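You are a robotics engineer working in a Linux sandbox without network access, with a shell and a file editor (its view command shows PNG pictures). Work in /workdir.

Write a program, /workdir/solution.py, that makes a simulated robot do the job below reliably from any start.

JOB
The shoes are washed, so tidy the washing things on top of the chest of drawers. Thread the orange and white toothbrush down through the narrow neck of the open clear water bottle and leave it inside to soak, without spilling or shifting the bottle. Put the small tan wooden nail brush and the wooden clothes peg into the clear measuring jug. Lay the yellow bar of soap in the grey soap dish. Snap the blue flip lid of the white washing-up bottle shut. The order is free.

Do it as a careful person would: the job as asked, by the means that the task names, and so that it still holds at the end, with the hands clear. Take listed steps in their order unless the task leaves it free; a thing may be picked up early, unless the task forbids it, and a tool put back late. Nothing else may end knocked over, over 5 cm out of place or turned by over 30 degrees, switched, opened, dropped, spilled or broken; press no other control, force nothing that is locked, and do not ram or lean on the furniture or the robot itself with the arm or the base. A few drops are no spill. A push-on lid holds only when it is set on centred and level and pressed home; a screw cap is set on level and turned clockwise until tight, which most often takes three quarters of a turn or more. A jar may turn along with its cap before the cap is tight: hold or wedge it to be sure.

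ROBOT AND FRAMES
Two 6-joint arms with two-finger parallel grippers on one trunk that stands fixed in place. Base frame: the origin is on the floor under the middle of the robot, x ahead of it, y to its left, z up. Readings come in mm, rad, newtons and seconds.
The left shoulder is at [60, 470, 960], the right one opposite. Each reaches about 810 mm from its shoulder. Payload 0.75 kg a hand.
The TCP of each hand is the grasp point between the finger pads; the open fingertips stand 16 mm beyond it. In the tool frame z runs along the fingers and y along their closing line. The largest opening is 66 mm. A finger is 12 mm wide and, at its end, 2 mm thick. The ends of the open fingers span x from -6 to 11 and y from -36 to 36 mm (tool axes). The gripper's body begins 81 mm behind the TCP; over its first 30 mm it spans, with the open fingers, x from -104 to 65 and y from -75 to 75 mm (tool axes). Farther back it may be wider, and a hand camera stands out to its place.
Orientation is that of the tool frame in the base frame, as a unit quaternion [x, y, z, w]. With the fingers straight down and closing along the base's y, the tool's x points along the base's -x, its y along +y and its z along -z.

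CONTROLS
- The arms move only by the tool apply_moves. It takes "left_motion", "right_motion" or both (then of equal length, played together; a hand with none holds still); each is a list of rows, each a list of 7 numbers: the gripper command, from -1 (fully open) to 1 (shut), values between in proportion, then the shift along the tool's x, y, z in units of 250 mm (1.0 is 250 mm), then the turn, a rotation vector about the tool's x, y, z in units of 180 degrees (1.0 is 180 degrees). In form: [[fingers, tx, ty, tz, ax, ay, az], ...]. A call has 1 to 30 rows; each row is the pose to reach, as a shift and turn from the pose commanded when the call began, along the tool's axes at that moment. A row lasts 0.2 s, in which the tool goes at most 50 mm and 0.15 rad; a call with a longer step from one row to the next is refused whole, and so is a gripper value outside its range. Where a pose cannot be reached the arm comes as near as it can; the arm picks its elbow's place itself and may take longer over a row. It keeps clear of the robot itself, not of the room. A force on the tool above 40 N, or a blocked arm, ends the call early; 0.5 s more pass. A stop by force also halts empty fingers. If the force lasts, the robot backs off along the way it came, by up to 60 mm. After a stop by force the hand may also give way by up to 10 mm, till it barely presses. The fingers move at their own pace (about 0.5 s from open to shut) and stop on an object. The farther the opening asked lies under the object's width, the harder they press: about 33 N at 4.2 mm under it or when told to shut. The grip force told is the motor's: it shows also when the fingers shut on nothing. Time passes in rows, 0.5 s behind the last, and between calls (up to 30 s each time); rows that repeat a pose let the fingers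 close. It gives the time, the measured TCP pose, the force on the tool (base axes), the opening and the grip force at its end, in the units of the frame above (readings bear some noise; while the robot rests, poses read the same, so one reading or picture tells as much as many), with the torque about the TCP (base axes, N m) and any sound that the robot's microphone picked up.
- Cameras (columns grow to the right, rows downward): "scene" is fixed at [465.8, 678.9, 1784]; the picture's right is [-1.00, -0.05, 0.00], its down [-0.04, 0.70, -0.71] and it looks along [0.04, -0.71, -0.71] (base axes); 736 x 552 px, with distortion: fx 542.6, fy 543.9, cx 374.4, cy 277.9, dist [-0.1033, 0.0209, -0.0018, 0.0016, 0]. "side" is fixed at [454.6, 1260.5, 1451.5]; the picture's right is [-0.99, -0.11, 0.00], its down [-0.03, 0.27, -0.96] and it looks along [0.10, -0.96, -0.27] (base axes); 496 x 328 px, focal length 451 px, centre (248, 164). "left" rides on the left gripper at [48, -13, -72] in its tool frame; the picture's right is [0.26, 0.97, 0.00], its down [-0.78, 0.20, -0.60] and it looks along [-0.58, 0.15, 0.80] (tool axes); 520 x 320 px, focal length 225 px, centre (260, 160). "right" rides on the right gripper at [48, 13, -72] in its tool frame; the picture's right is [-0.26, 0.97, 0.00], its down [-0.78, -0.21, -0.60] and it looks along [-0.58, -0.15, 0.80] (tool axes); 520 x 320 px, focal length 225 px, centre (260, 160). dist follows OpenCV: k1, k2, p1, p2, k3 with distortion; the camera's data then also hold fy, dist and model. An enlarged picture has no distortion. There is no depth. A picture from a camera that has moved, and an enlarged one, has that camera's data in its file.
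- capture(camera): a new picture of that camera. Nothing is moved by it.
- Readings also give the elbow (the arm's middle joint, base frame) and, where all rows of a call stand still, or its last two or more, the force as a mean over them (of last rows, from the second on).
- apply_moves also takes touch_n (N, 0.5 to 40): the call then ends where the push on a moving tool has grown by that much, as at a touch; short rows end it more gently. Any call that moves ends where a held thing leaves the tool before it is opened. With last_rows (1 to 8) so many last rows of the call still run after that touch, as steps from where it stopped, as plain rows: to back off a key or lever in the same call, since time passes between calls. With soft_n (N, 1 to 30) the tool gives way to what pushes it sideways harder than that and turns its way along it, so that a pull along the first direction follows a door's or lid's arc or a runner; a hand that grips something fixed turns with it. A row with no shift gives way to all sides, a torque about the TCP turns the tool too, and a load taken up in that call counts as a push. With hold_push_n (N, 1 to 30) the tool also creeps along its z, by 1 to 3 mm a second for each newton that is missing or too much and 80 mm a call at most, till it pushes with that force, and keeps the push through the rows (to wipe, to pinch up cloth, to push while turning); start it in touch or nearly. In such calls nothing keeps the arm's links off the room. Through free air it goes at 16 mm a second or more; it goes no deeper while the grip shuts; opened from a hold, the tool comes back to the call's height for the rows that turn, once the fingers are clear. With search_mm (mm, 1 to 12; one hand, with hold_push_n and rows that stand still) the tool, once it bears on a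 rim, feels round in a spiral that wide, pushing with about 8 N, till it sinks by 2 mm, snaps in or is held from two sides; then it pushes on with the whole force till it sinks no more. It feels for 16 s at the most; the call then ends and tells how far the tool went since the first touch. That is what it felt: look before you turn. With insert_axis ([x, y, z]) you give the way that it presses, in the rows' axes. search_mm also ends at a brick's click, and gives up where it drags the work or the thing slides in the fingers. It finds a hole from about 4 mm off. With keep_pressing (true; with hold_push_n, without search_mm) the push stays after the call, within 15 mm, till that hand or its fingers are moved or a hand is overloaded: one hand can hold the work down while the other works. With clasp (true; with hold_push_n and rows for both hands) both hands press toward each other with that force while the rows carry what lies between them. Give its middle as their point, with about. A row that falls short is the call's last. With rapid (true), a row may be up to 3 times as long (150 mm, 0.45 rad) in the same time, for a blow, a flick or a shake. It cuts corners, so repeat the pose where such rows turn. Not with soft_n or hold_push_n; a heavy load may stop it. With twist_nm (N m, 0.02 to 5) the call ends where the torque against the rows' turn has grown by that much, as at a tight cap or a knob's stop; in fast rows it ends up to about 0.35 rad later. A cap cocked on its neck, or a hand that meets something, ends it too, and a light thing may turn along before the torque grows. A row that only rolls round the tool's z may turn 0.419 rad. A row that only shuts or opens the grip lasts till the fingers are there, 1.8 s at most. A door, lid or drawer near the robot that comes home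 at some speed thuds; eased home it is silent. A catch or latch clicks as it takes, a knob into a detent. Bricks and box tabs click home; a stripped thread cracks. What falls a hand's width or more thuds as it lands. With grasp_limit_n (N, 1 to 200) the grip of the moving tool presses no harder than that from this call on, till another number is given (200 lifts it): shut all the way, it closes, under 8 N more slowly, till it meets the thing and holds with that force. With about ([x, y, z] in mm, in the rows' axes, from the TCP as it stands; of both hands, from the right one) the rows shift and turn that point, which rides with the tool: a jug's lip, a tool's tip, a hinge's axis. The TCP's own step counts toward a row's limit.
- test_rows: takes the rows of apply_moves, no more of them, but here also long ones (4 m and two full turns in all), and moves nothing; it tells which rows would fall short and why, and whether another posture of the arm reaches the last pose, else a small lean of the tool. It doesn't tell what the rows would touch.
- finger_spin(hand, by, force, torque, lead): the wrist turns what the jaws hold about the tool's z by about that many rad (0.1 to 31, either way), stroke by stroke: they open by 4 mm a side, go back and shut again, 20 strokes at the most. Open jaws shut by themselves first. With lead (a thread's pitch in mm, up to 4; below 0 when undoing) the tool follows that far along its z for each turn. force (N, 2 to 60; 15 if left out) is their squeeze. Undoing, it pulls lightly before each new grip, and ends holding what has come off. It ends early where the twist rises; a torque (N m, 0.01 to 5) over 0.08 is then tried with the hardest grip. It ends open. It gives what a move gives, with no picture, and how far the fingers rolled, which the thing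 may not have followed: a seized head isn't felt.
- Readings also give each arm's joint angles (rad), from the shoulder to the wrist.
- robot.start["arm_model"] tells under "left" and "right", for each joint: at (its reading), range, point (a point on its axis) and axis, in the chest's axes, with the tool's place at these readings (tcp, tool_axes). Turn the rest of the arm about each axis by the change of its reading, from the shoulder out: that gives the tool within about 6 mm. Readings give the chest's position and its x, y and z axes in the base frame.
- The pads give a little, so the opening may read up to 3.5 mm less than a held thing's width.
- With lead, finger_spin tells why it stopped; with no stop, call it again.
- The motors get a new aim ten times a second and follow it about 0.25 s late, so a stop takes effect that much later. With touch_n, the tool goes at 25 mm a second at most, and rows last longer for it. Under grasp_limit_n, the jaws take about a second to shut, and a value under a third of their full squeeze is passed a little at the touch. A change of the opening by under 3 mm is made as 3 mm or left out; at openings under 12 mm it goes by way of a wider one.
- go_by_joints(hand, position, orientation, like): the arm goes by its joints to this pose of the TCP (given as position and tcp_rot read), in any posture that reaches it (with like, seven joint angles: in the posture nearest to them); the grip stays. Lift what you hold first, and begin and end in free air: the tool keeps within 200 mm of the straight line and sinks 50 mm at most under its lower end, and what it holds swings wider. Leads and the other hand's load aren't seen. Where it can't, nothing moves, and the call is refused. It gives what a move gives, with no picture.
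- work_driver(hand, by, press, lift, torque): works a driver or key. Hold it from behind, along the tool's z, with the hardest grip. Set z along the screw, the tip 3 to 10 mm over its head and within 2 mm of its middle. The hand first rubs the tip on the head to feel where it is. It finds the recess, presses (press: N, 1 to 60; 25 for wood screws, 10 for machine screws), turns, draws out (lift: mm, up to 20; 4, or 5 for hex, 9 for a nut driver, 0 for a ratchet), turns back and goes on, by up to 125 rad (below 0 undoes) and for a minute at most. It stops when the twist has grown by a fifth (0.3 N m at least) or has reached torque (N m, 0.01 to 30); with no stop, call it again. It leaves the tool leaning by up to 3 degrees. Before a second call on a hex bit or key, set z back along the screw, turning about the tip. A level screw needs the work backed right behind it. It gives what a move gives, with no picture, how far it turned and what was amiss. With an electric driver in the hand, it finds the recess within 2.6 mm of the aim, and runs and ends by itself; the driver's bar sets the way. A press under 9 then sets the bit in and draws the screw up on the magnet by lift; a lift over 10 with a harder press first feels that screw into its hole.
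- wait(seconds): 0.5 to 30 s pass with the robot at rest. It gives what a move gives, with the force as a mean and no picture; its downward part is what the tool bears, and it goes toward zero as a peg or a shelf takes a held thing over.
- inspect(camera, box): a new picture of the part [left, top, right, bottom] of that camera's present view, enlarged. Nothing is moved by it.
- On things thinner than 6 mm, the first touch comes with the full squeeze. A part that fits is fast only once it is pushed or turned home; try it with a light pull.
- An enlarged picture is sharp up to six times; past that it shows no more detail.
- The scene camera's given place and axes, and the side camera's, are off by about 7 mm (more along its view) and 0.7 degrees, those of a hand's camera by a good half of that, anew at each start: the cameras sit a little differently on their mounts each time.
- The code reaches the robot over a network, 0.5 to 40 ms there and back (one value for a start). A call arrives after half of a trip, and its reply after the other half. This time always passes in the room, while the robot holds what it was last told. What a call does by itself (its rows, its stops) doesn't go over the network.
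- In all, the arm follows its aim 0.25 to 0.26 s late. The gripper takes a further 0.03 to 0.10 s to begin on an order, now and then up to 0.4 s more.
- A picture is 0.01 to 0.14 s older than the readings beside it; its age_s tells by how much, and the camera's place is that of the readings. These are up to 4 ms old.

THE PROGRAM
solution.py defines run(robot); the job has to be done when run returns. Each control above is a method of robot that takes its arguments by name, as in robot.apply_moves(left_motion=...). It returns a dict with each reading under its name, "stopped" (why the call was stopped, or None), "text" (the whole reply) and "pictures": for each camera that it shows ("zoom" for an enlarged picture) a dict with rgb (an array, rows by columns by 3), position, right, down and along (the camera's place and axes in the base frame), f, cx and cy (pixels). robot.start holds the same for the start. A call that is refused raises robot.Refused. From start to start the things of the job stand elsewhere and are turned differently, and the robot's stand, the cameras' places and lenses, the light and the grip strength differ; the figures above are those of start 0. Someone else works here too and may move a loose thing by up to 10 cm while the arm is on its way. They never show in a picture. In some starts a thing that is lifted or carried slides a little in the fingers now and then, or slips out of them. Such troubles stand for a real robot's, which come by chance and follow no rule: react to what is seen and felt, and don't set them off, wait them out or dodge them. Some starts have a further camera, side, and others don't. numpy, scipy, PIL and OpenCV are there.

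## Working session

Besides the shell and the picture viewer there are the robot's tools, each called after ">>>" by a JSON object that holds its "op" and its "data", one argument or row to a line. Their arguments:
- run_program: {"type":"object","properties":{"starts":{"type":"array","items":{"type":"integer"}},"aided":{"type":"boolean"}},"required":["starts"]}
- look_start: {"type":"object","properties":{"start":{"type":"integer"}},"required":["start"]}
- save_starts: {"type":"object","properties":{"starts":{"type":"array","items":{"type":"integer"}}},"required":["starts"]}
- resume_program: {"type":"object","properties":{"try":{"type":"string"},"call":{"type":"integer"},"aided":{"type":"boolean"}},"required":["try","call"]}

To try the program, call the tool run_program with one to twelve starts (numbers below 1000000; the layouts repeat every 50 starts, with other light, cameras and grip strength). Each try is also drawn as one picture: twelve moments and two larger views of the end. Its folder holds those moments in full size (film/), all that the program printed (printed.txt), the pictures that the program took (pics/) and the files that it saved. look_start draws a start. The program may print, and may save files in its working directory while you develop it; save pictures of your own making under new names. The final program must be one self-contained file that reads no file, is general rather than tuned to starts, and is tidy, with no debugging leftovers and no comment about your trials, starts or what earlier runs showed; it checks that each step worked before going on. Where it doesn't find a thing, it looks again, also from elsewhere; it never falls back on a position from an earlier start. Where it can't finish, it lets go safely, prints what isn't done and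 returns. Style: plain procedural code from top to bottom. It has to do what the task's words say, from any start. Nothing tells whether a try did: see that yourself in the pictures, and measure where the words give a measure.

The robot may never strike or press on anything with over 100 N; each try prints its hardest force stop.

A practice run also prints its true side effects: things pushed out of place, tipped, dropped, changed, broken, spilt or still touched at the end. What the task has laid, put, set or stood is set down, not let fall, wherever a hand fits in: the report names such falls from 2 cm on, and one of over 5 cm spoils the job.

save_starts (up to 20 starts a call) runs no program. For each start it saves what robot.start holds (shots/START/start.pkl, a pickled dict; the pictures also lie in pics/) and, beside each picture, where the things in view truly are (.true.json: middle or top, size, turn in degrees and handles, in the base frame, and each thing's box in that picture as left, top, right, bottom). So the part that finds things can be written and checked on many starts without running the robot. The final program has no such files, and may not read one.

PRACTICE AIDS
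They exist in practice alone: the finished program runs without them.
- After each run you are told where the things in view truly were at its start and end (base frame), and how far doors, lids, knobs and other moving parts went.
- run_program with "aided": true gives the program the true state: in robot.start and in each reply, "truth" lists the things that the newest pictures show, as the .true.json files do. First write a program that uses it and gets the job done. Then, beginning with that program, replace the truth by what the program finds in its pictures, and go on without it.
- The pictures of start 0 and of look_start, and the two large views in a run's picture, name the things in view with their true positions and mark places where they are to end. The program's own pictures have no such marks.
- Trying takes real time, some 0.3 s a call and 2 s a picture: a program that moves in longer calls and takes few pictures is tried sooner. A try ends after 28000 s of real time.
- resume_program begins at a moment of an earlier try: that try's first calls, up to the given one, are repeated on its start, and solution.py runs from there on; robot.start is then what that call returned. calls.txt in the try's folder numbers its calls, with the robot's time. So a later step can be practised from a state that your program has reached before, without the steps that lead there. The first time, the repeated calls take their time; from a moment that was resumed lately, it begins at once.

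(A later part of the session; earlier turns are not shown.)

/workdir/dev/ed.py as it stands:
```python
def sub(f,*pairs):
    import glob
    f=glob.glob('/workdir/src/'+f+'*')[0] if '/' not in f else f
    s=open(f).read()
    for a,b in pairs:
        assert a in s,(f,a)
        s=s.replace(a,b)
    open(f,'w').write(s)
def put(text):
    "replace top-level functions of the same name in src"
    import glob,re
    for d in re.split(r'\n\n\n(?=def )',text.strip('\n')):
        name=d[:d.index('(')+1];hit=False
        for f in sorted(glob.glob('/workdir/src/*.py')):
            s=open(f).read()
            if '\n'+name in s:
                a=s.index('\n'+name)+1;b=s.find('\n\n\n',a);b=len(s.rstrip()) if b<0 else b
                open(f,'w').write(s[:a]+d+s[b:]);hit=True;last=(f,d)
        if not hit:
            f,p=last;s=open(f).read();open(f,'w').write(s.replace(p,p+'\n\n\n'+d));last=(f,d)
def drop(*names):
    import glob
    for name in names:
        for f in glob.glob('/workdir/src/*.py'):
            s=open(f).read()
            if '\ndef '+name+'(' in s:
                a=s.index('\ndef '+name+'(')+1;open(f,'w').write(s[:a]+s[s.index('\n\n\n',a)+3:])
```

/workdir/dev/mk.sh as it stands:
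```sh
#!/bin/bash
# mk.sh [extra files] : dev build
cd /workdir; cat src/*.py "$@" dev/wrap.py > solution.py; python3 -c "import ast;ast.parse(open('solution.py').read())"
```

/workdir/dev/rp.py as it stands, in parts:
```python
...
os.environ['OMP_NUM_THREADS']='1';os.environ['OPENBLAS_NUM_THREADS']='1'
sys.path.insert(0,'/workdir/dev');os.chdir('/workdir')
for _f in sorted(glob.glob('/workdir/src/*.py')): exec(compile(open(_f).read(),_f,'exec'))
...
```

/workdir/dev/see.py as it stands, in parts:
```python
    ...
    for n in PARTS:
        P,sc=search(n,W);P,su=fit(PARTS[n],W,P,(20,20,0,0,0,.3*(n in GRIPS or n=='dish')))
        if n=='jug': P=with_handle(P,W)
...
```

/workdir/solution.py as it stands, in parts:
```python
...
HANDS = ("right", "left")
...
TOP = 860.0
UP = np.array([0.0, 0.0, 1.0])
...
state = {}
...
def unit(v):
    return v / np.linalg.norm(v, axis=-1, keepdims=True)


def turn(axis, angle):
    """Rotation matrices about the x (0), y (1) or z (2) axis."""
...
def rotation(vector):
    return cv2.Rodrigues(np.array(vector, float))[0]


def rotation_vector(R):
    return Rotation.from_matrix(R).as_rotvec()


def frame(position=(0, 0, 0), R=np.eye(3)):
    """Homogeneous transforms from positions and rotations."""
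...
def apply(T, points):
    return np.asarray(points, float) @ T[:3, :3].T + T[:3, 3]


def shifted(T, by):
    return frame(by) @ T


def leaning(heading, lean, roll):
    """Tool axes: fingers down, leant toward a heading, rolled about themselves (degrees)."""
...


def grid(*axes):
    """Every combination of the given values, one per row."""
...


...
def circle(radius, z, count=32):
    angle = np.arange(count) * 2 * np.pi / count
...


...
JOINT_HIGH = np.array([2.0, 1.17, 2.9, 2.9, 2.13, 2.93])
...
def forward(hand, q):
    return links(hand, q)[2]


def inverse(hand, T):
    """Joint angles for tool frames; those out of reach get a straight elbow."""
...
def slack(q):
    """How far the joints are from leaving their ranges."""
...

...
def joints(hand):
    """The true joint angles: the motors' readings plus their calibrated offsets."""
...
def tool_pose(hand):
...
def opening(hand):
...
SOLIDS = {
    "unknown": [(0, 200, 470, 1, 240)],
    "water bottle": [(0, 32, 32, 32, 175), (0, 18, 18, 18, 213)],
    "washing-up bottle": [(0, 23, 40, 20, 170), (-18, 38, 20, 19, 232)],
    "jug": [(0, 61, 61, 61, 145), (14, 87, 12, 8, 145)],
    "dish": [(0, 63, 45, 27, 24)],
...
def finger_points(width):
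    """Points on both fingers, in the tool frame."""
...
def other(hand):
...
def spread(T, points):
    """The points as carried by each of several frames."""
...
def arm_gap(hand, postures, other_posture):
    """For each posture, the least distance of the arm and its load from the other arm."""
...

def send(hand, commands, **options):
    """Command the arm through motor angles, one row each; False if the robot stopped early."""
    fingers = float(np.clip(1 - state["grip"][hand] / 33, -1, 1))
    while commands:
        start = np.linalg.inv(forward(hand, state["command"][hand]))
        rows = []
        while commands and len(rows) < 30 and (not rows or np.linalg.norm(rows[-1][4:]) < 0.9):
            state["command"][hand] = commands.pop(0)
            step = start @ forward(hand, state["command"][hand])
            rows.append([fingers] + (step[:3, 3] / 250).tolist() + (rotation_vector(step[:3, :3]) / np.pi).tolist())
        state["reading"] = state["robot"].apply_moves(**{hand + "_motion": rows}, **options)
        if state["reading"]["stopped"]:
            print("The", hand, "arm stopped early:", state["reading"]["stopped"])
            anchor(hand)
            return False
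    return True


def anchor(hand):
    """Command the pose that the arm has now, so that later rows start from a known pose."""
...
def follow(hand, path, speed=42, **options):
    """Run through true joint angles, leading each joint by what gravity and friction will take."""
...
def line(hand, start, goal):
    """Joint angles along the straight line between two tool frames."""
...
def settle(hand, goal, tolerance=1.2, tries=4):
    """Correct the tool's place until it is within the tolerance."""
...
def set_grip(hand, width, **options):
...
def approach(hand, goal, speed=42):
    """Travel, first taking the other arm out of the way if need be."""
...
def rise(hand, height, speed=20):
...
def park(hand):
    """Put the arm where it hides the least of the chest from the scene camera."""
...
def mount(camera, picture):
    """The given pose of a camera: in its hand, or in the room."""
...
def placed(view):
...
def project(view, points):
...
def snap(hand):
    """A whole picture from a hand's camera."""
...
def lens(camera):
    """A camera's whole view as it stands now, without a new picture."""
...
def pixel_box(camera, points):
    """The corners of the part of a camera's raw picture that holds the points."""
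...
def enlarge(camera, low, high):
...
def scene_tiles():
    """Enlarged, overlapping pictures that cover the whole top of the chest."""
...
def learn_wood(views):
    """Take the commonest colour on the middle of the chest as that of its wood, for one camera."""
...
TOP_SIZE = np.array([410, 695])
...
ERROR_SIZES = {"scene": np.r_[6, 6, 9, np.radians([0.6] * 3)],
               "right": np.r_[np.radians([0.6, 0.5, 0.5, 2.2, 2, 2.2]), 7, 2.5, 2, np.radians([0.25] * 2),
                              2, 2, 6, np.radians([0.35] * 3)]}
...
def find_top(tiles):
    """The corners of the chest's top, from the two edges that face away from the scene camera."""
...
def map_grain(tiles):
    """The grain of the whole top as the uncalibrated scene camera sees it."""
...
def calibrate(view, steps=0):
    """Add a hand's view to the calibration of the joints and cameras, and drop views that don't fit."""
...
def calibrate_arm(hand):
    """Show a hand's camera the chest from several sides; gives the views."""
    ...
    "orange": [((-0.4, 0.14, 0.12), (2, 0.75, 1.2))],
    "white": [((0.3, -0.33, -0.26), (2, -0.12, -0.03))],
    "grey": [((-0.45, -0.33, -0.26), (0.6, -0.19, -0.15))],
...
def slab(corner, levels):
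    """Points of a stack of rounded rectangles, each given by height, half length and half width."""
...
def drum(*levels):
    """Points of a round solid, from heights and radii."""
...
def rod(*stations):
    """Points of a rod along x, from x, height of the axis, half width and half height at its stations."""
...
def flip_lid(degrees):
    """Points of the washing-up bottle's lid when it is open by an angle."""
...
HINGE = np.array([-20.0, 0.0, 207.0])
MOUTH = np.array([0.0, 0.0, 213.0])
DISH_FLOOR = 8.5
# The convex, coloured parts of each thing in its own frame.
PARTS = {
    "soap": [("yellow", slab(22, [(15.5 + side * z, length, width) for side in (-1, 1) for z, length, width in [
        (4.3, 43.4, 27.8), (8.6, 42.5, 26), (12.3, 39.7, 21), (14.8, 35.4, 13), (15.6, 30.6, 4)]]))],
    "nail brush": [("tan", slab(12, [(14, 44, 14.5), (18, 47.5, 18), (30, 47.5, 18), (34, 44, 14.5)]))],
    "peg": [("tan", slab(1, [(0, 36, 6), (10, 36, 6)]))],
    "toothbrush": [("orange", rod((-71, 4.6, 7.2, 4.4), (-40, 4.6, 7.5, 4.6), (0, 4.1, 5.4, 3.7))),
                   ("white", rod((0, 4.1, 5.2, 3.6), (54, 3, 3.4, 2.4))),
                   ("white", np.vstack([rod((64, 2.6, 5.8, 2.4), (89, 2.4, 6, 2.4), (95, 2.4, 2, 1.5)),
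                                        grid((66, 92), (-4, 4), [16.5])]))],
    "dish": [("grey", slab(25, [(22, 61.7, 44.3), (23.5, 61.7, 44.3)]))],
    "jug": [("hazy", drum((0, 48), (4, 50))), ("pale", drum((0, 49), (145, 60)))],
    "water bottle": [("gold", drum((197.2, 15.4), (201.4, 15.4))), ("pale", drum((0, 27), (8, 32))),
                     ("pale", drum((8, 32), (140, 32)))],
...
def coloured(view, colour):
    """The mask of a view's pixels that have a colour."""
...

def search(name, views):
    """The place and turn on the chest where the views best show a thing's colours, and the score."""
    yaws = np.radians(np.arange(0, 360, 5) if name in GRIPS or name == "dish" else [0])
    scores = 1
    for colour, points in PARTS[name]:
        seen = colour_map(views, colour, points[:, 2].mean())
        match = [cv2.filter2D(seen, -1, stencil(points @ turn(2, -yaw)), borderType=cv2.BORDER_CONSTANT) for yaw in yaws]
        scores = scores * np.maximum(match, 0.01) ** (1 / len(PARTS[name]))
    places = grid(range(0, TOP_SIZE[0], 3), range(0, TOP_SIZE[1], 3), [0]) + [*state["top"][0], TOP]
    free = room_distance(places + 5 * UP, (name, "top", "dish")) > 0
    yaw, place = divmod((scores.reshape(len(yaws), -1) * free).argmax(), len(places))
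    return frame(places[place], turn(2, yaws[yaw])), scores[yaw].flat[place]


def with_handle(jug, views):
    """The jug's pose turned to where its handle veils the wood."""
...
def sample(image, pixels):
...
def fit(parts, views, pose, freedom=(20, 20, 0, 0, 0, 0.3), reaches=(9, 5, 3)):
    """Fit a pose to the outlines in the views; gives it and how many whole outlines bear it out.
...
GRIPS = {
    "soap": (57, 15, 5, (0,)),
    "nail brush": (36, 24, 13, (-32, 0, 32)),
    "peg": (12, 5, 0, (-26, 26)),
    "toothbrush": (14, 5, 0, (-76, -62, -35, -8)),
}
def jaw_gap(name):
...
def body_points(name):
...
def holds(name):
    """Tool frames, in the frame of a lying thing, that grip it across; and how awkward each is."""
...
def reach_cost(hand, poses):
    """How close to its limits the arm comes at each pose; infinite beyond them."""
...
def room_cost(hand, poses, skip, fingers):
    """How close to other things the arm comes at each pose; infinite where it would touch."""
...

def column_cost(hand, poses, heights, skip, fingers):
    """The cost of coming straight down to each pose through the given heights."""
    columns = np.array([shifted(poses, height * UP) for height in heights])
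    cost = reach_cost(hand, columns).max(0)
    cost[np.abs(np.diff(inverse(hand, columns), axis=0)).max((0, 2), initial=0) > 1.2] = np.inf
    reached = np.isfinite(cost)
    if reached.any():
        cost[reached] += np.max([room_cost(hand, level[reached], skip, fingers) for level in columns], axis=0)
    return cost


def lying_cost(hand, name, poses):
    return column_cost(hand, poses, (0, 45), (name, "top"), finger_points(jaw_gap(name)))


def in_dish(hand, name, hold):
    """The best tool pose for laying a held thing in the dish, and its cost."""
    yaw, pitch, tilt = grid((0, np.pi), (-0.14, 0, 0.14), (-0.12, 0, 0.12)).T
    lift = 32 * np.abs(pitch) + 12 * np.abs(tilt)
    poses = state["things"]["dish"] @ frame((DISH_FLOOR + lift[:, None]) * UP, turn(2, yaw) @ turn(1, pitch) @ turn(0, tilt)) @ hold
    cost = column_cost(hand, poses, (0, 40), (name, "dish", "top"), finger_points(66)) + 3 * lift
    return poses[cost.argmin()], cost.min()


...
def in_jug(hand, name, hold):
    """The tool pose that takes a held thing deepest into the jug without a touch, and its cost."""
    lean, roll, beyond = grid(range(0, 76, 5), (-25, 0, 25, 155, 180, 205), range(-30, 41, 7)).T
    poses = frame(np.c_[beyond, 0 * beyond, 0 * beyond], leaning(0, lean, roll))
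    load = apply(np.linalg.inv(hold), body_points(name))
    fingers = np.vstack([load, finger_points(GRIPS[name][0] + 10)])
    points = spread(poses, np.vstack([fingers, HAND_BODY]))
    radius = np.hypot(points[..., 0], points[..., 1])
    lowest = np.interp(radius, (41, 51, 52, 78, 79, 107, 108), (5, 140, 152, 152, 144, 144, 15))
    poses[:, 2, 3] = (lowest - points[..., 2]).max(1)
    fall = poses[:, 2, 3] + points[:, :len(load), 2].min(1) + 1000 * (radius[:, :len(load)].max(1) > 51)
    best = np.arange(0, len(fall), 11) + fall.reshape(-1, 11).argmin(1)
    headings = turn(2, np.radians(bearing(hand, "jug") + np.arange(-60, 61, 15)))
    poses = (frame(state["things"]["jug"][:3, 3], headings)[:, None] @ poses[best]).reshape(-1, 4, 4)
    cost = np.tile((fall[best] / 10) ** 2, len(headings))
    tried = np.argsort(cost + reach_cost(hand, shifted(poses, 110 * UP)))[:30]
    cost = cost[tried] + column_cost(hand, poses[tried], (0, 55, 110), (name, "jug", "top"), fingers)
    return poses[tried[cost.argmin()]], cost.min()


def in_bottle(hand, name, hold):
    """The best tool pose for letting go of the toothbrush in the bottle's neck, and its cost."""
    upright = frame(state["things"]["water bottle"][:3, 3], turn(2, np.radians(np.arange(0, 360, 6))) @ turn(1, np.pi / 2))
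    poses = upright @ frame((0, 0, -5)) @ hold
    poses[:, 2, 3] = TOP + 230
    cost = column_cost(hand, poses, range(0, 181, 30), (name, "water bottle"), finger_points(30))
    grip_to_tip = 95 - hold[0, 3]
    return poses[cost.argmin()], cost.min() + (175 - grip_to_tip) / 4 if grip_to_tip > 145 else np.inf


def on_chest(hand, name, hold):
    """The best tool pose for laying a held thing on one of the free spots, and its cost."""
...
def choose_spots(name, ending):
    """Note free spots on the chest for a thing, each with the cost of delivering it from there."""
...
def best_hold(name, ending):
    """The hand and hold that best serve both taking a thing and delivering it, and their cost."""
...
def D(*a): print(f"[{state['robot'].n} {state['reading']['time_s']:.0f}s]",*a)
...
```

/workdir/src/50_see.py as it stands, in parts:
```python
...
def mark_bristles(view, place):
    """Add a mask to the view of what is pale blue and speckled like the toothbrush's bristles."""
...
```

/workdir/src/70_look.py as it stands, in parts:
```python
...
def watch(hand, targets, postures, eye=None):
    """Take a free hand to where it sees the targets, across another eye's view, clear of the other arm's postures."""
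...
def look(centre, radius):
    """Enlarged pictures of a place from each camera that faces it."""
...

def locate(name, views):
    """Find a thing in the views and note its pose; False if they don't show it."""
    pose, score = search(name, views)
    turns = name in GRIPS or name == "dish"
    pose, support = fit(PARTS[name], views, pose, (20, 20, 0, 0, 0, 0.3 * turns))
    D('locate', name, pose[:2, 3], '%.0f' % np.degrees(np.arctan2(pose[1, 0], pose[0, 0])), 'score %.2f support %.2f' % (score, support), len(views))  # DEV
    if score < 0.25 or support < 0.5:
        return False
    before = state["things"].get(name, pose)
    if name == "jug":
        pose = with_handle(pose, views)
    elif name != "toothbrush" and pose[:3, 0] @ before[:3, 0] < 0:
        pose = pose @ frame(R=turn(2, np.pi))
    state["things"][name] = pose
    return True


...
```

View /workdir/v/a.png

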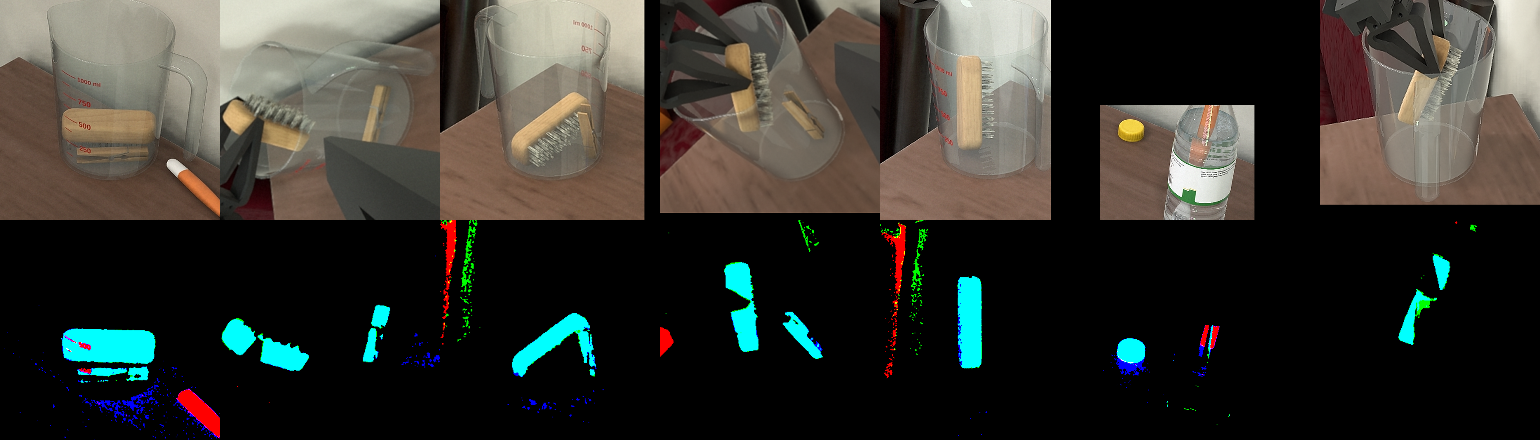

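```bash
cd /workdir && cat > /tmp/e.py <<'E'
import sys;sys.path.insert(0,'/workdir/dev')
from ed import *
put('''
def glide(hand, goal, speed=12):
    """Move the tool in a straight line, as far as the joints allow; False if that isn't all the way."""
    path = np.vstack([joints(hand), line(hand, tool_pose(hand), goal)])
    barred = (np.abs(np.diff(path, axis=0)).max(1) > 1) | (slack(path[1:]) < min(slack(path[0]), 0) - 0.1)
    if barred[0]:
        return False
    return follow(hand, np.minimum(path[1:], JOINT_HIGH + 0.04)[np.cumsum(barred) == 0], speed) and not barred.any()


def inch(hand, point, sideways, down):
    """Lower the tool a little, steering a point of its load sideways by the joints with little friction."""
    q, ease = joints(hand), np.array([1, 0, 0.4, 1, 1, 1])
    places = spread(forward(hand, q + 1e-4 * np.eye(7, 6)), point[None])[:, 0]
    J = (places[:6] - places[6]).T * 1e4 * ease
    steer = ease * (J.T @ np.linalg.solve(J @ J.T + 400 * np.eye(3), [*sideways, 0]))
    return send(hand, [state["command"][hand] + steer + inverse(hand, shifted(forward(hand, q), -down * UP)) - q])
''')
sub('30',('''        if state["reading"]["stopped"]:''','''        state["clicks"] += "click" in str(state["reading"].get("heard"))
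        if state["reading"]["stopped"]:'''),(', **options',''))
sub('50',('''    "white": [''','''    "veiled tan": [((-0.6, -0.25, 0.03), (2, -0.08, 0.5)), ((-0.6, -0.08, 0.08), (2, 0.14, 0.5))],
    "veiled orange": [((-0.4, 0.05, 0.05), (2, 0.75, 1.2))],
    "white": ['''),
('drum((197.2, 15.4), (201.4, 15.4))','drum((197.2, 15.1), (199, 15.4), (201.5, 14.7))'),
('''rod((-71, 4.6, 7.2, 4.4), (-40, 4.6, 7.5, 4.6), (0, 4.1, 5.4, 3.7))),
                   ("white", rod((0, 4.1, 5.2, 3.6), (54, 3, 3.4, 2.4))),
                   ("white", np.vstack([rod((64, 2.6, 5.8, 2.4), (89, 2.4, 6, 2.4), (95, 2.4, 2, 1.5)),
                                        grid((66, 92), (-4, 4), [16.5])]))],''',
'''rod((-71, 5.2, 6.8, 4.2), (-40, 5.4, 8, 5.4), (-0.8, 5.3, 5.3, 4.1))),
                   ("white", rod((0, 5.3, 5.2, 3.8), (54, 4.5, 3.4, 2.4))),
                   ("white", np.vstack([rod((64, 4.4, 5.8, 2.4), (89, 4.4, 6, 2.4), (95, 4.4, 2, 1.5)), BRISTLES]))],'''),
('''# The convex, coloured''','''BRISTLES = slab(2, [(7.2, 13, 4.6), (16.3, 13, 4.6)]) + [79, 0, 0]
# The convex, coloured'''),
('def search(name, views):','def search(name, parts, views):'),('''    for colour, points in PARTS[name]:
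        seen''','''    for colour, points in parts:
        seen'''),('(1 / len(PARTS[name]))','(1 / len(parts))'))
put('''
def column_cost(hand, poses, heights, skip, fingers):
    """The cost of coming straight down to each pose through the given heights."""
    columns = np.array([shifted(poses, np.multiply.outer(height, UP)) for height in heights])
    cost = reach_cost(hand, columns).max(0)
    cost[np.abs(np.diff(inverse(hand, columns), axis=0)).max((0, 2), initial=0) > 1.2] = np.inf
    reached = np.isfinite(cost)
    if reached.any():
        cost[reached] += np.max([room_cost(hand, level[reached], skip, fingers) for level in columns], axis=0)
    return cost


def carry_cost(hand, name, hold, poses):
    """How far the joints turn in carrying a thing to each pose, from where it lies or is held."""
    start = inverse(hand, state["things"][name] @ hold) if name in state["things"] else joints(hand)
    return 2 * np.abs(inverse(hand, poses) - start).max(-1)
''')
sub('60',('''finger_points(66)) + 3 * lift
''','''finger_points(66))
    cost += 3 * lift + carry_cost(hand, name, hold, poses)
'''),
('''    cost = np.tile((fall[best] / 10) ** 2, len(headings))
    tried = np.argsort(cost + reach_cost(hand, shifted(poses, 110 * UP)))[:30]
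    cost = cost[tried] + column_cost(hand, poses[tried], (0, 55, 110), (name, "jug", "top"), fingers)
''','''    fall = np.tile(fall[best], len(headings))
    heights = np.outer((0, 0.5, 1), 165 - fall)
    cost = np.where(fall < 130, (fall / 10) ** 2, np.inf) + carry_cost(hand, name, hold, poses)
    tried = np.argsort(cost + reach_cost(hand, shifted(poses, heights[..., None] * UP)).max(0))[:30]
    cost = cost[tried] + column_cost(hand, poses[tried], heights[:, tried], (name, "jug", "top"), fingers)
'''),
('''    grip_to_tip = 95 - hold[0, 3]
    return poses[cost.argmin()], cost.min() + (175 - grip_to_tip) / 4 if grip_to_tip > 145 else np.inf
''','''    cost += carry_cost(hand, name, hold, poses) + ((hold[0, 3] + 80) / 4 if hold[0, 3] < -50 else np.inf)
    return poses[cost.argmin()], cost.min()
'''))
E
python3 /tmp/e.py
python3 - <<'E'
s=open('/workdir/src/70_look.py').read()
s=s[:s.index('def locate(')]+'''def sighting(name, views):
    """The pose in which the views show a thing, where it was or elsewhere; None if they don't show it."""
    turns = name in GRIPS or name == "dish"
    before = state["things"].get(name)
    looks = [PARTS[name]]
    if name == "nail brush":
        looks += [[(colour, (points - 17 * UP) @ turn(0, roll) + 17 * UP) for colour, points in PARTS[name]]
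                  for roll in (np.pi / 2, np.pi) if name in state["fallen"]]
    guesses = [(parts, search(name, parts, views)[0]) for parts in looks]
    if before is not None:
        guesses.append((PARTS[name], before))
    pose, support = max((fit(parts, views, guess, (20, 20, 0, 0, 0, 0.3 * turns)) for parts, guess in guesses),
                        key=lambda fitted: fitted[1])
    if len(views) > 1 or support < 0.38: D('sight', name, pose[:2, 3], '%.0f' % np.degrees(np.arctan2(pose[1, 0], pose[0, 0])), 'support %.2f' % support, len(views))  # DEV
    if support < 0.38:
        return None
    if before is None:
        return with_handle(pose, views) if name == "jug" else pose
    if not turns:
        return frame(pose[:3, 3], before[:3, :3])
    reversed_ = name != "toothbrush" and pose[:3, 0] @ before[:3, 0] < 0
    return pose @ frame(R=turn(2, np.pi * reversed_))


def locate(name, views):
    """Note where the views show a thing; False if they don't."""
    pose = sighting(name, views)
    if pose is not None:
        state["things"][name] = pose
    return pose is not None


def review():
    """Look over the whole chest for things that have been moved."""
    views = [enlarge("scene", *pixel_box("scene", grid(*state["top"].T, (TOP, TOP + 130))))]
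    for name, before in state["things"].items():
        pose = sighting(name, views)
        if pose is not None and np.linalg.norm((pose - before)[:2, 3]) > 18:
            print("The", name, "has been moved.")
            D(before[:2, 3], pose[:2, 3])  # DEV
            state["things"][name] = pose


def find(name):
    """Look for a thing all over the chest: with the scene camera, then with each hand's from several sides."""
    for hand in HANDS:
        park(hand)
    views = scene_tiles()
    for hand, share in (("right", 0.3), ("left", 0.7), ("right", 0.6), ("left", 0.4)):
        if locate(name, views):
            return True
        middle = np.r_[state["top"][0] + [0.5, share] * TOP_SIZE, TOP]
        watch(hand, middle + grid((-80, 80), (-120, 120), [100]), [joints(other(hand))], views[-1]["pose"][:3, 3])
        views.append(snap(hand))
        park(hand)
    return locate(name, views)


def look_round(name, radius):
    return look(state["things"][name][:3, 3] + SOLIDS[name][-1][4] / 2 * UP, radius)


def relocate(name, watcher, postures):
    """Look closely at a thing, if need be also from a second side; False if it isn't there."""
    views = look_round(name, 175)
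    if locate(name, views):
        return True
    watch(watcher, apply(state["things"][name], body_points(name)[::7]), postures, lens(watcher)["pose"][:3, 3])
    return locate(name, views + look_round(name, 175))


def displacement(name, before, after):
    """The farthest that any point of a thing lies from where it was."""
    return np.linalg.norm(apply(after, body_points(name)) - apply(before, body_points(name)), axis=1).max()


def carried(hand):
    """The pose of what a hand holds."""
    return tool_pose(hand) @ np.linalg.inv(state["hold"])


def note_hold(hand, name, pose):
    state["hold"] = np.linalg.inv(pose) @ tool_pose(hand)
    state["load"][hand] = apply(np.linalg.inv(state["hold"]), body_points(name))


def measure_hold(hand, name, views):
    """Note how a thing sits in the fingers now, in case it slid or swung; False if it isn't seen there."""
    parts, rolls = PARTS[name], [0]
    if name in state["fallen"]:
        rolls = {"toothbrush": range(-180, 180, 20), "nail brush": range(-180, 180, 90)}.get(name, rolls)
    if name == "toothbrush":
        parts = [parts[0], ("bristle", BRISTLES)]
        for view in views:
            mark_bristles(view, apply(carried(hand), BRISTLES[0]))
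    pinch = np.array([apply(state["hold"], (2.5, 0, 11))[0], 0, 5.3 if name == "toothbrush" else SOLIDS[name][0][4] / 2])
    parts = [(colour, points - pinch) for colour, points in parts]
    slide, sink, swing, roll = grid(range(-18, 19, 3), (-4, 0, 4), np.radians(range(-50, 51, 2)), np.radians(rolls)).T
    R = Rotation.from_rotvec(np.outer(swing, state["hold"][:3, 1])).as_matrix() @ turn(0, roll)
    poses = carried(hand) @ frame(pinch + np.c_[slide, 0 * slide, sink], R)
    score = -0.006 * (np.abs(slide) + np.abs(sink)) - 0.4 * np.abs(swing) - 0.02 * np.abs(roll)
    for view, (colour, points) in itertools.product(views, parts):
        inner = 0.85 * points[::1 + 2 * (len(points) // 60)] + 0.15 * points.mean(0)
        pixels = project(view, spread(poses, inner)).reshape(-1, 3 * len(inner), 2)
        score += sample(coloured(view, colour), pixels).reshape(len(poses), -1).mean(1)
    pose, support = fit(parts, views, poses[score.argmax()], (3, 0.3, 1, 0.06, 0.02, 0.006), (6, 3.5, 2))
    D('hold', name, apply(np.linalg.inv(carried(hand)), pose[:3, 3]) - pinch, np.degrees(rotation_vector(carried(hand)[:3, :3].T @ pose[:3, :3])), 'support %.2f' % support, len(views), 'w', opening(hand))  # DEV
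    if support > 0.25:
        note_hold(hand, name, pose @ frame(-pinch))
    return support > 0.25


def filling(name, colour, radius, heights):
    """The volume, in ml, within a clear vessel at which every unhindered view shows a colour."""
    points = grid(*[range(-radius, radius + 1, 3)] * 2, range(*heights, 3))
    points = apply(state["things"][name], points[np.hypot(points[:, 0], points[:, 1]) <= radius])[None]
    shown = clear = 0
    for view in look(points[0].mean(0), 90):
        shown += sample(coloured(view, colour), project(view, points))
        clear += sample(1 - coloured(view, "black"), project(view, points))
    D('filling', name, 0.027 * (shown > np.maximum(clear - 0.5, 0.8)).sum(), '%.1f' % np.mean(clear))  # DEV
    return 0.027 * np.sum(shown > np.maximum(clear - 0.5, 0.8))


'''
open('/workdir/src/70_look.py','w').write(s)
E
cat > src/80_steps.py <<'E'
# ---------------------------------------------------------------- taking and putting

# Where each thing goes, and the planner for getting it there.
HOMES = {"soap": ("dish", in_dish), "peg": ("jug", in_jug), "nail brush": ("jug", in_jug),
         "toothbrush": ("water bottle", in_bottle)}


def holding(hand):
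    return opening(hand) > 3


def column(hand, pose, height):
    return inverse(hand, shifted(pose, np.linspace(0, height, 3)[:, None] * UP))


def pick_up(hand, name, hold):
    """Take a lying thing; False if it has been moved or the fingers didn't get it."""
    planned = state["things"][name]
    state["grip"][hand] = jaw_gap(name)
    if not approach(hand, shifted(planned @ hold, 45 * UP)):
        return False
    postures = column(hand, planned @ hold, 60)
    watch(other(hand), apply(planned, body_points(name)[::5]), postures)
    calibrate(snap(hand))
    if not relocate(name, other(hand), postures):
        del state["things"][name]
        return False
    if displacement(name, planned, state["things"][name]) > 12:
        print("The", name, "has been moved.")
        return False
    grasp = state["things"][name] @ hold
    for height in (SOLIDS[name][0][4] + 3, 0):
        glide(hand, shifted(grasp, height * UP), 9)
        settle(hand, shifted(grasp, height * UP), 1.5 + height / 20)
    D('grasp miss', tool_pose(hand)[:3, 3] - grasp[:3, 3])  # DEV
    if np.linalg.norm(tool_pose(hand)[:3, 3] - grasp[:3, 3]) < 5:
        set_grip(hand, 0)
    if abs(opening(hand) - GRIPS[name][0] + 2) > 5:
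        D('bad width', opening(hand))  # DEV
        set_grip(hand, jaw_gap(name))
        rise(hand, 50)
        return False
    note_hold(hand, name, state["things"].pop(name))
    rise(hand, 50)
    return holding(hand)


def let_go(hand, height):
    """Open the fingers a little and rise to a height over the chest."""
    set_grip(hand, min(opening(hand) + 12, 66))
    state["load"][hand] = np.zeros((0, 3))
    rise(hand, max(TOP + height - tool_pose(hand)[2, 3], 10))


def bring_over(hand, name):
    """Carry a thing to above its home and look at both again; gives the tool's goal below, or None."""
    home, planner = HOMES[name]
    for _ in range(4):
        goal, cost = planner(hand, name, state["hold"])
        planned, home_before = apply(goal, state["load"][hand]), state["things"][home]
        height = TOP + SOLIDS[home][-1][4] + 20 - planned[:, 2].min()
        D('bring', name, 'cost %.0f' % cost, goal[:3, 3])  # DEV
        if np.isinf(cost) or not approach(hand, shifted(goal, height * UP)) or not holding(hand):
            return None
        postures = column(hand, goal, height)
        watch(other(hand), np.vstack([planned[::5] + height * UP, apply(home_before, circle(12, SOLIDS[home][-1][4], 4))]), postures)
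        if not relocate(home, other(hand), postures) or not holding(hand):
            return None
        measure_hold(hand, name, look(carried(hand)[:3, 3], SOLIDS[name][0][1] + 30))
        misses = planned + (state["things"][home] - home_before)[:3, 3] - apply(goal, state["load"][hand])
        if np.linalg.norm(misses, axis=1).max() < 9:
            return shifted(goal, misses.mean(0))
    return None


def lay_down(hand, name):
    """Lay a held thing on a free spot of the chest."""
    goal, cost = on_chest(hand, name, state["hold"])
    D('lay down', name, goal[:3, 3], cost)  # DEV
    if np.isfinite(cost):
        if arm_gap(hand, column(hand, goal, 45), joints(other(hand))).min() < 40:
            park(other(hand))
        if approach(hand, shifted(goal, 45 * UP)) and holding(hand):
            glide(hand, goal, 9)
            settle(hand, goal, 2, 2)
            state["things"][name] = goal @ np.linalg.inv(state["hold"])
            let_go(hand, 70)


def put_in_dish(hand, goal):
    """Lower the soap into the dish; True if it is then seen there."""
    for height in (22, -1):
        glide(hand, shifted(goal, height * UP), 8)
        settle(hand, shifted(goal, height * UP), 2.5, 2)
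    let_go(hand, 80)
    return soap_is_home()


def soap_is_home():
    pose, support = fit(PARTS["soap"], look_round("dish", 90), shifted(state["things"]["dish"], DISH_FLOOR * UP),
                        (10, 10, 0.5, 0, 0, 0.2), (16, 9, 5, 3))
    offset = apply(np.linalg.inv(state["things"]["dish"]), pose[:3, 3])
    D('soap home', offset, support)  # DEV
    return support > 0.38 and (np.abs(offset) < [20, 16, 17]).all()


def put_in_jug(hand, goal):
    """Lower a thing as far as it goes into the jug and let go; True if wood is then seen in the jug."""
    height = tool_pose(hand)[2, 3] - goal[2, 3]
    for share in (0.75, 0.5, 0.25, 0):
        glide(hand, shifted(goal, share * height * UP), 16)
        if np.linalg.norm((tool_pose(hand) - goal)[:3, 3] - share * height * UP) > 12:
            rise(hand, (1 - share) * height)
            return False
    D('jug miss', (tool_pose(hand) - goal)[:3, 3], 'low %.0f' % (apply(tool_pose(hand), state["load"][hand])[:, 2].min() - TOP))  # DEV
    let_go(hand, 195)
    return filling("jug", "veiled tan", 48, (3, 100)) > 1.5


# ---------------------------------------------------------------- the toothbrush

# The middle of the toothbrush's head at the front of the bristles, and of its handle.
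BRUSH_TIP, BRUSH_HANDLE = np.array([92.0, 0.0, 9.3]), np.array([-40.0, 0.0, 5.3])


def sight_neck(hand):
    """Measure the held toothbrush against the ring on the bottle's neck, from two sides at least."""
    ring, bottle = PARTS["water bottle"][:1], state["things"]["water bottle"]
    mouth, views = apply(bottle, MOUTH), []
    for attempt in range(3):
        if attempt:
            eye = (views[-1] if views else lens(other(hand)))["pose"][:3, 3]
            watch(other(hand), mouth + grid((-12, 12), (-12, 12), (-10, 45)), column(hand, tool_pose(hand), -180), eye)
        for view in look(mouth + 65 * UP, 100):
            seen, support = fit(ring, [view], bottle, (1, 1, 1, 0, 0, 0), (5, 3, 2, 2))
            view["pose"] = shifted(view["pose"], (bottle - seen)[:3, 3])
            head = project(view, apply(carried(hand), BRISTLES))[None]
            D('  neck', view["camera"], (bottle - seen)[:3, 3], '%.2f' % support, '%.2f' % sample(1 - coloured(view, "black"), head).mean())  # DEV
            if support > 0.3 and sample(1 - coloured(view, "black"), head).mean() > 0.8:
                views.append(view)
        ways = [unit(view["pose"][:3, 3] - mouth) for view in views]
        if any(np.linalg.norm(np.cross(a, b)) > 0.55 for a in ways for b in ways):
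            break
    return len(views) > 0 and holding(hand) and measure_hold(hand, "toothbrush", views)


def upright(hand, point, height):
    """The tool pose that holds the toothbrush head down, with a point of it at a height over the mouth."""
    R = carried(hand)[:3, :3]
    place = apply(state["things"]["water bottle"], MOUTH + height * UP)
    return frame(place, rotation(np.cross(R[:, 0], -UP)) @ R) @ frame(-point) @ state["hold"]


def enter_neck(hand, offset):
    """Inch the toothbrush's head into the bottle's neck; False if it comes to rest on the rim."""
    tip = apply(np.linalg.inv(state["hold"]), BRUSH_TIP + [0, *offset])
    mouth = apply(state["things"]["water bottle"], MOUTH)
    expected = np.inf
    log = []  # DEV
    for step in range(30):
        miss = apply(tool_pose(hand), tip) - mouth
        log.append('%.1f,%.1f,%.1f' % (*(miss @ carried(hand)[:3, 1:3] - offset), miss[2]))  # DEV
        expected = miss[2] if miss[2] > 5 else min(expected, miss[2])
        if miss[2] < -8 or miss[2] - expected > 7 or np.linalg.norm(miss[:2]) > 8:
            break
        down = 0 if 1.5 < miss[2] < 6 and np.linalg.norm(miss[:2]) > 0.8 + 0.04 * step else 2
        expected -= down
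        if not inch(hand, tip, -np.clip(miss[:2], -3, 3) * (0.8 if miss[2] > 1.5 else 0.25), down) or not holding(hand):
            break
    D('enter', miss[2] < -8, ' '.join(log))  # DEV
    return miss[2] < -8


def thread_into_bottle(hand):
    """Thread the toothbrush down the neck as far as the fingers go and let go; True if it is then seen inside."""
    for offset in [(0, 0), (0, 0), (0, 1.3), (1.3, 0), (-1.3, 0), (0, -1.3), (1.3, 2.2), (-1.3, 2.2)]:
        if not sight_neck(hand) or carried(hand)[2, 0] > -0.99:
            return False
        if not glide(hand, upright(hand, BRUSH_TIP, 12), 6):
            return False
        if enter_neck(hand, offset):
            break
        rise(hand, 24, 8)
    else:
        return False
    last = MOUTH[2] - 230 + BRUSH_TIP[0] - state["hold"][0, 3]
    start = upright(hand, BRUSH_TIP, 0)
    aside = carried(hand)[:3, 2] * (BRUSH_TIP - BRUSH_HANDLE)[2]
    log = []  # DEV
    for depth in np.linspace(18, last, 9):
        goal = shifted(start, aside * np.interp(depth, (45, 90), (0, 1)) - depth * UP)
        glide(hand, goal, 8)
        log.append('%.0f,%.0f,%.0f' % tuple((tool_pose(hand) - goal)[:3, 3]))  # DEV
        if tool_pose(hand)[2, 3] - goal[2, 3] > 9 and holding(hand):
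            D('stalled', log)  # DEV
            glide(hand, shifted(start, 24 * UP), 8)
            return False
    D('down', *log)  # DEV
    let_go(hand, 280)
    return toothbrush_is_home()


def toothbrush_is_home():
    return filling("water bottle", "veiled orange", 27, (100, 185)) > 1


# ---------------------------------------------------------------- the flip lid

FINGERTIP = np.array([2.5, 0.0, 16.0])
# The way of the shut fingertips round the hinge: under the open lid, over the top, and onto the shut lid.
LID_SWEEP = HINGE + [(-85, 0, 12), (-60, 0, 3), (-36, 0, 2), (-31, 0, 16), (-18, 0, 29), (0, 0, 34), (15, 0, 32), (25, 0, 24)]


def plan_sweep():
    """The hand and tool poses that best suit the sweep, and their cost."""
    heading, lean, roll = grid(range(-48, 49, 8), range(30, 61, 5), (0, 90, 180, 270)).T
    tips = apply(state["things"]["washing-up bottle"], LID_SWEEP)
    poses = frame(tips[:, None], leaning(heading, lean, roll)) @ frame(-FINGERTIP)
    options = []
    for hand in HANDS:
        cost = (heading / 15) ** 2 + ((lean - 48) / 6) ** 2 + np.interp(roll, (0, 90, 180, 270), (2, 4, 0, 4))
        cost += np.max([column_cost(hand, level, (0,), ("washing-up bottle",), finger_points(0)) for level in poses], axis=0)
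        cost[np.abs(np.diff(inverse(hand, poses), axis=0)).max((0, 2)) > 0.6] = np.inf
        options.append((cost.min(), hand, poses[:, cost.argmin()]))
    return min(options, key=lambda option: option[0])


def lid_angle():
    """By how many degrees the flip lid is seen to be open."""
    bottle = state["things"]["washing-up bottle"]
    views = look(apply(bottle, HINGE), 65)
    angles = [150, 120, 90, 60, 40, 20, 0]
    supports = [fit([PARTS["washing-up bottle"][0], ("blue", flip_lid(angle))], views, bottle, (3, 3, 0.3, 0, 0, 0))[1]
                for angle in angles]
    D('lid', np.array(supports) * 10)  # DEV
    return angles[np.argmax(supports)]


def shut_lid():
    """Flip the lid over with a fingertip and press it till it clicks; True if it is then seen shut."""
    review()
    planned = state["things"]["washing-up bottle"]
    cost, hand, poses = plan_sweep()
    D('sweep', cost, hand)  # DEV
    state["grip"][hand] = 0
    if np.isinf(cost) or not approach(hand, poses[0]):
        return False
    watch(other(hand), apply(planned, grid((-25, 25), (-25, 25), (150, 220))), inverse(hand, poses))
    relocate("washing-up bottle", other(hand), inverse(hand, poses))
    shift = (state["things"]["washing-up bottle"] - planned)[:3, 3]
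    if np.linalg.norm(shift) > 10:
        return False
    poses, clicks = shifted(poses, shift), state["clicks"]
    for pose in poses[1:]:
        glide(hand, pose, 8)
    above = apply(poses[-1], FINGERTIP)
    for press in range(22):
        if state["clicks"] > clicks or not inch(hand, FINGERTIP, 0.3 * (above - apply(tool_pose(hand), FINGERTIP))[:2], 3):
            break
    D('pressed', press, apply(tool_pose(hand), FINGERTIP) - above)  # DEV
    rise(hand, 45)
    return lid_angle() == 0 and (state["clicks"] > clicks or press == 21)


E
cat > src/90_run.py <<'E'
# ---------------------------------------------------------------- the job

def begin(robot):
    state.clear()
    state.update(robot=robot, reading=robot.start, wall=735.0, things={"unknown": frame((600, -50, TOP))},
                 errors={camera: 0 * sizes for camera, sizes in ERROR_SIZES.items()}, clicks=0, fallen=set(),
                 wood={}, grain={}, matches=[], command={}, grip=dict.fromkeys(HANDS, 66),
                 drag={hand: np.zeros((2, 6)) for hand in HANDS}, load=dict.fromkeys(HANDS, np.zeros((0, 3))))
    state["mounts"] = {camera: mount(camera, robot.start["pictures"][camera]) for camera in ERROR_SIZES}
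    for hand in HANDS:
        anchor(hand)


def survey():
    """Calibrate the arms and cameras, and find the chest and everything on it."""
    for hand in HANDS:
        park(hand)
    tiles = scene_tiles()
    learn_wood(tiles)
    map_grain(tiles)
    views = [placed(view) for view in tiles + calibrate_arm("right") + calibrate_arm("left")]
    state.update(top=find_top(tiles), things={})
    state["wall"] = state["top"][1, 0] + 5
    for name in PARTS:
        locate(name, views)


def deliver(hand, name):
    """Take a held thing to its home; True if it is then seen there."""
    goal = bring_over(hand, name)
    if goal is None:
        return False
    if name == "toothbrush":
        return thread_into_bottle(hand)
    return put_in_dish(hand, goal) if name == "soap" else put_in_jug(hand, goal)


def put_away(name):
    """Pick a thing up and take it home, or to a better place for that; True once it is home."""
    home, planner = HOMES[name]
    review()
    if not all(each in state["things"] or find(each) for each in (name, home)):
        return False
    cost, hand, hold = best_hold(name, planner)
    D('---', name, 'direct %.0f' % cost, hand)  # DEV
    tries = 3
    if cost > 30:
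        onward = choose_spots(name, planner) + 15
        moving = best_hold(name, on_chest)
        D(name, 'regrasp %.0f %.0f' % (onward, moving[0]), moving[1])  # DEV
        if moving[0] + onward < cost:
            (cost, hand, hold), tries = moving, 0
    if np.isinf(cost):
        return False
    pick_up(hand, name, hold)
    for _ in range(tries):
        if len(state["load"][hand]) and holding(hand) and deliver(hand, name):
            return True
    if len(state["load"][hand]) and holding(hand):
        if tries:
            choose_spots(name, planner)
        lay_down(hand, name)
    if len(state["load"][hand]):
        print("The", name, "slipped out of the fingers.")
        state["fallen"].add(name)
        let_go(hand, 0)
    return False


def run(robot):
    begin(robot)
    survey()
    left = [] if any(shut_lid() for _ in range(4)) else ["flip lid"]
    left += [name for name in HOMES if not any(put_away(name) for _ in range(5))]
    for hand in HANDS:
        state["grip"][hand] = 66
        park(hand)
    print("Not done: " + ", ".join(left) if left else "All done.")
E
sed -i 's/search(n,W)/search(n,PARTS[n],W)/' dev/see.py; dev/mk.sh; python3 -m pyflakes solution.py 2>&1 | head; python3 dev/lay.py 0 3
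```

```text
python3.13: No module named pyflakes
 0 | soa r   1 p 20 t  0| nai NONE            | peg l  73 p 10 t  7 f 76| too NONE             5s
 1 | soa r   3 p  0 t  0| nai l  27 p 30 t  0 f 43| peg l  26 p-40 t -0 f 40| too NONE             10s
 2 | soa r   2 p  0 t  0| nai l  38 p-20 t  0 f 55| peg l  60 p-30 t  0 f 72| too r  18 p 10 t  7 16s
```

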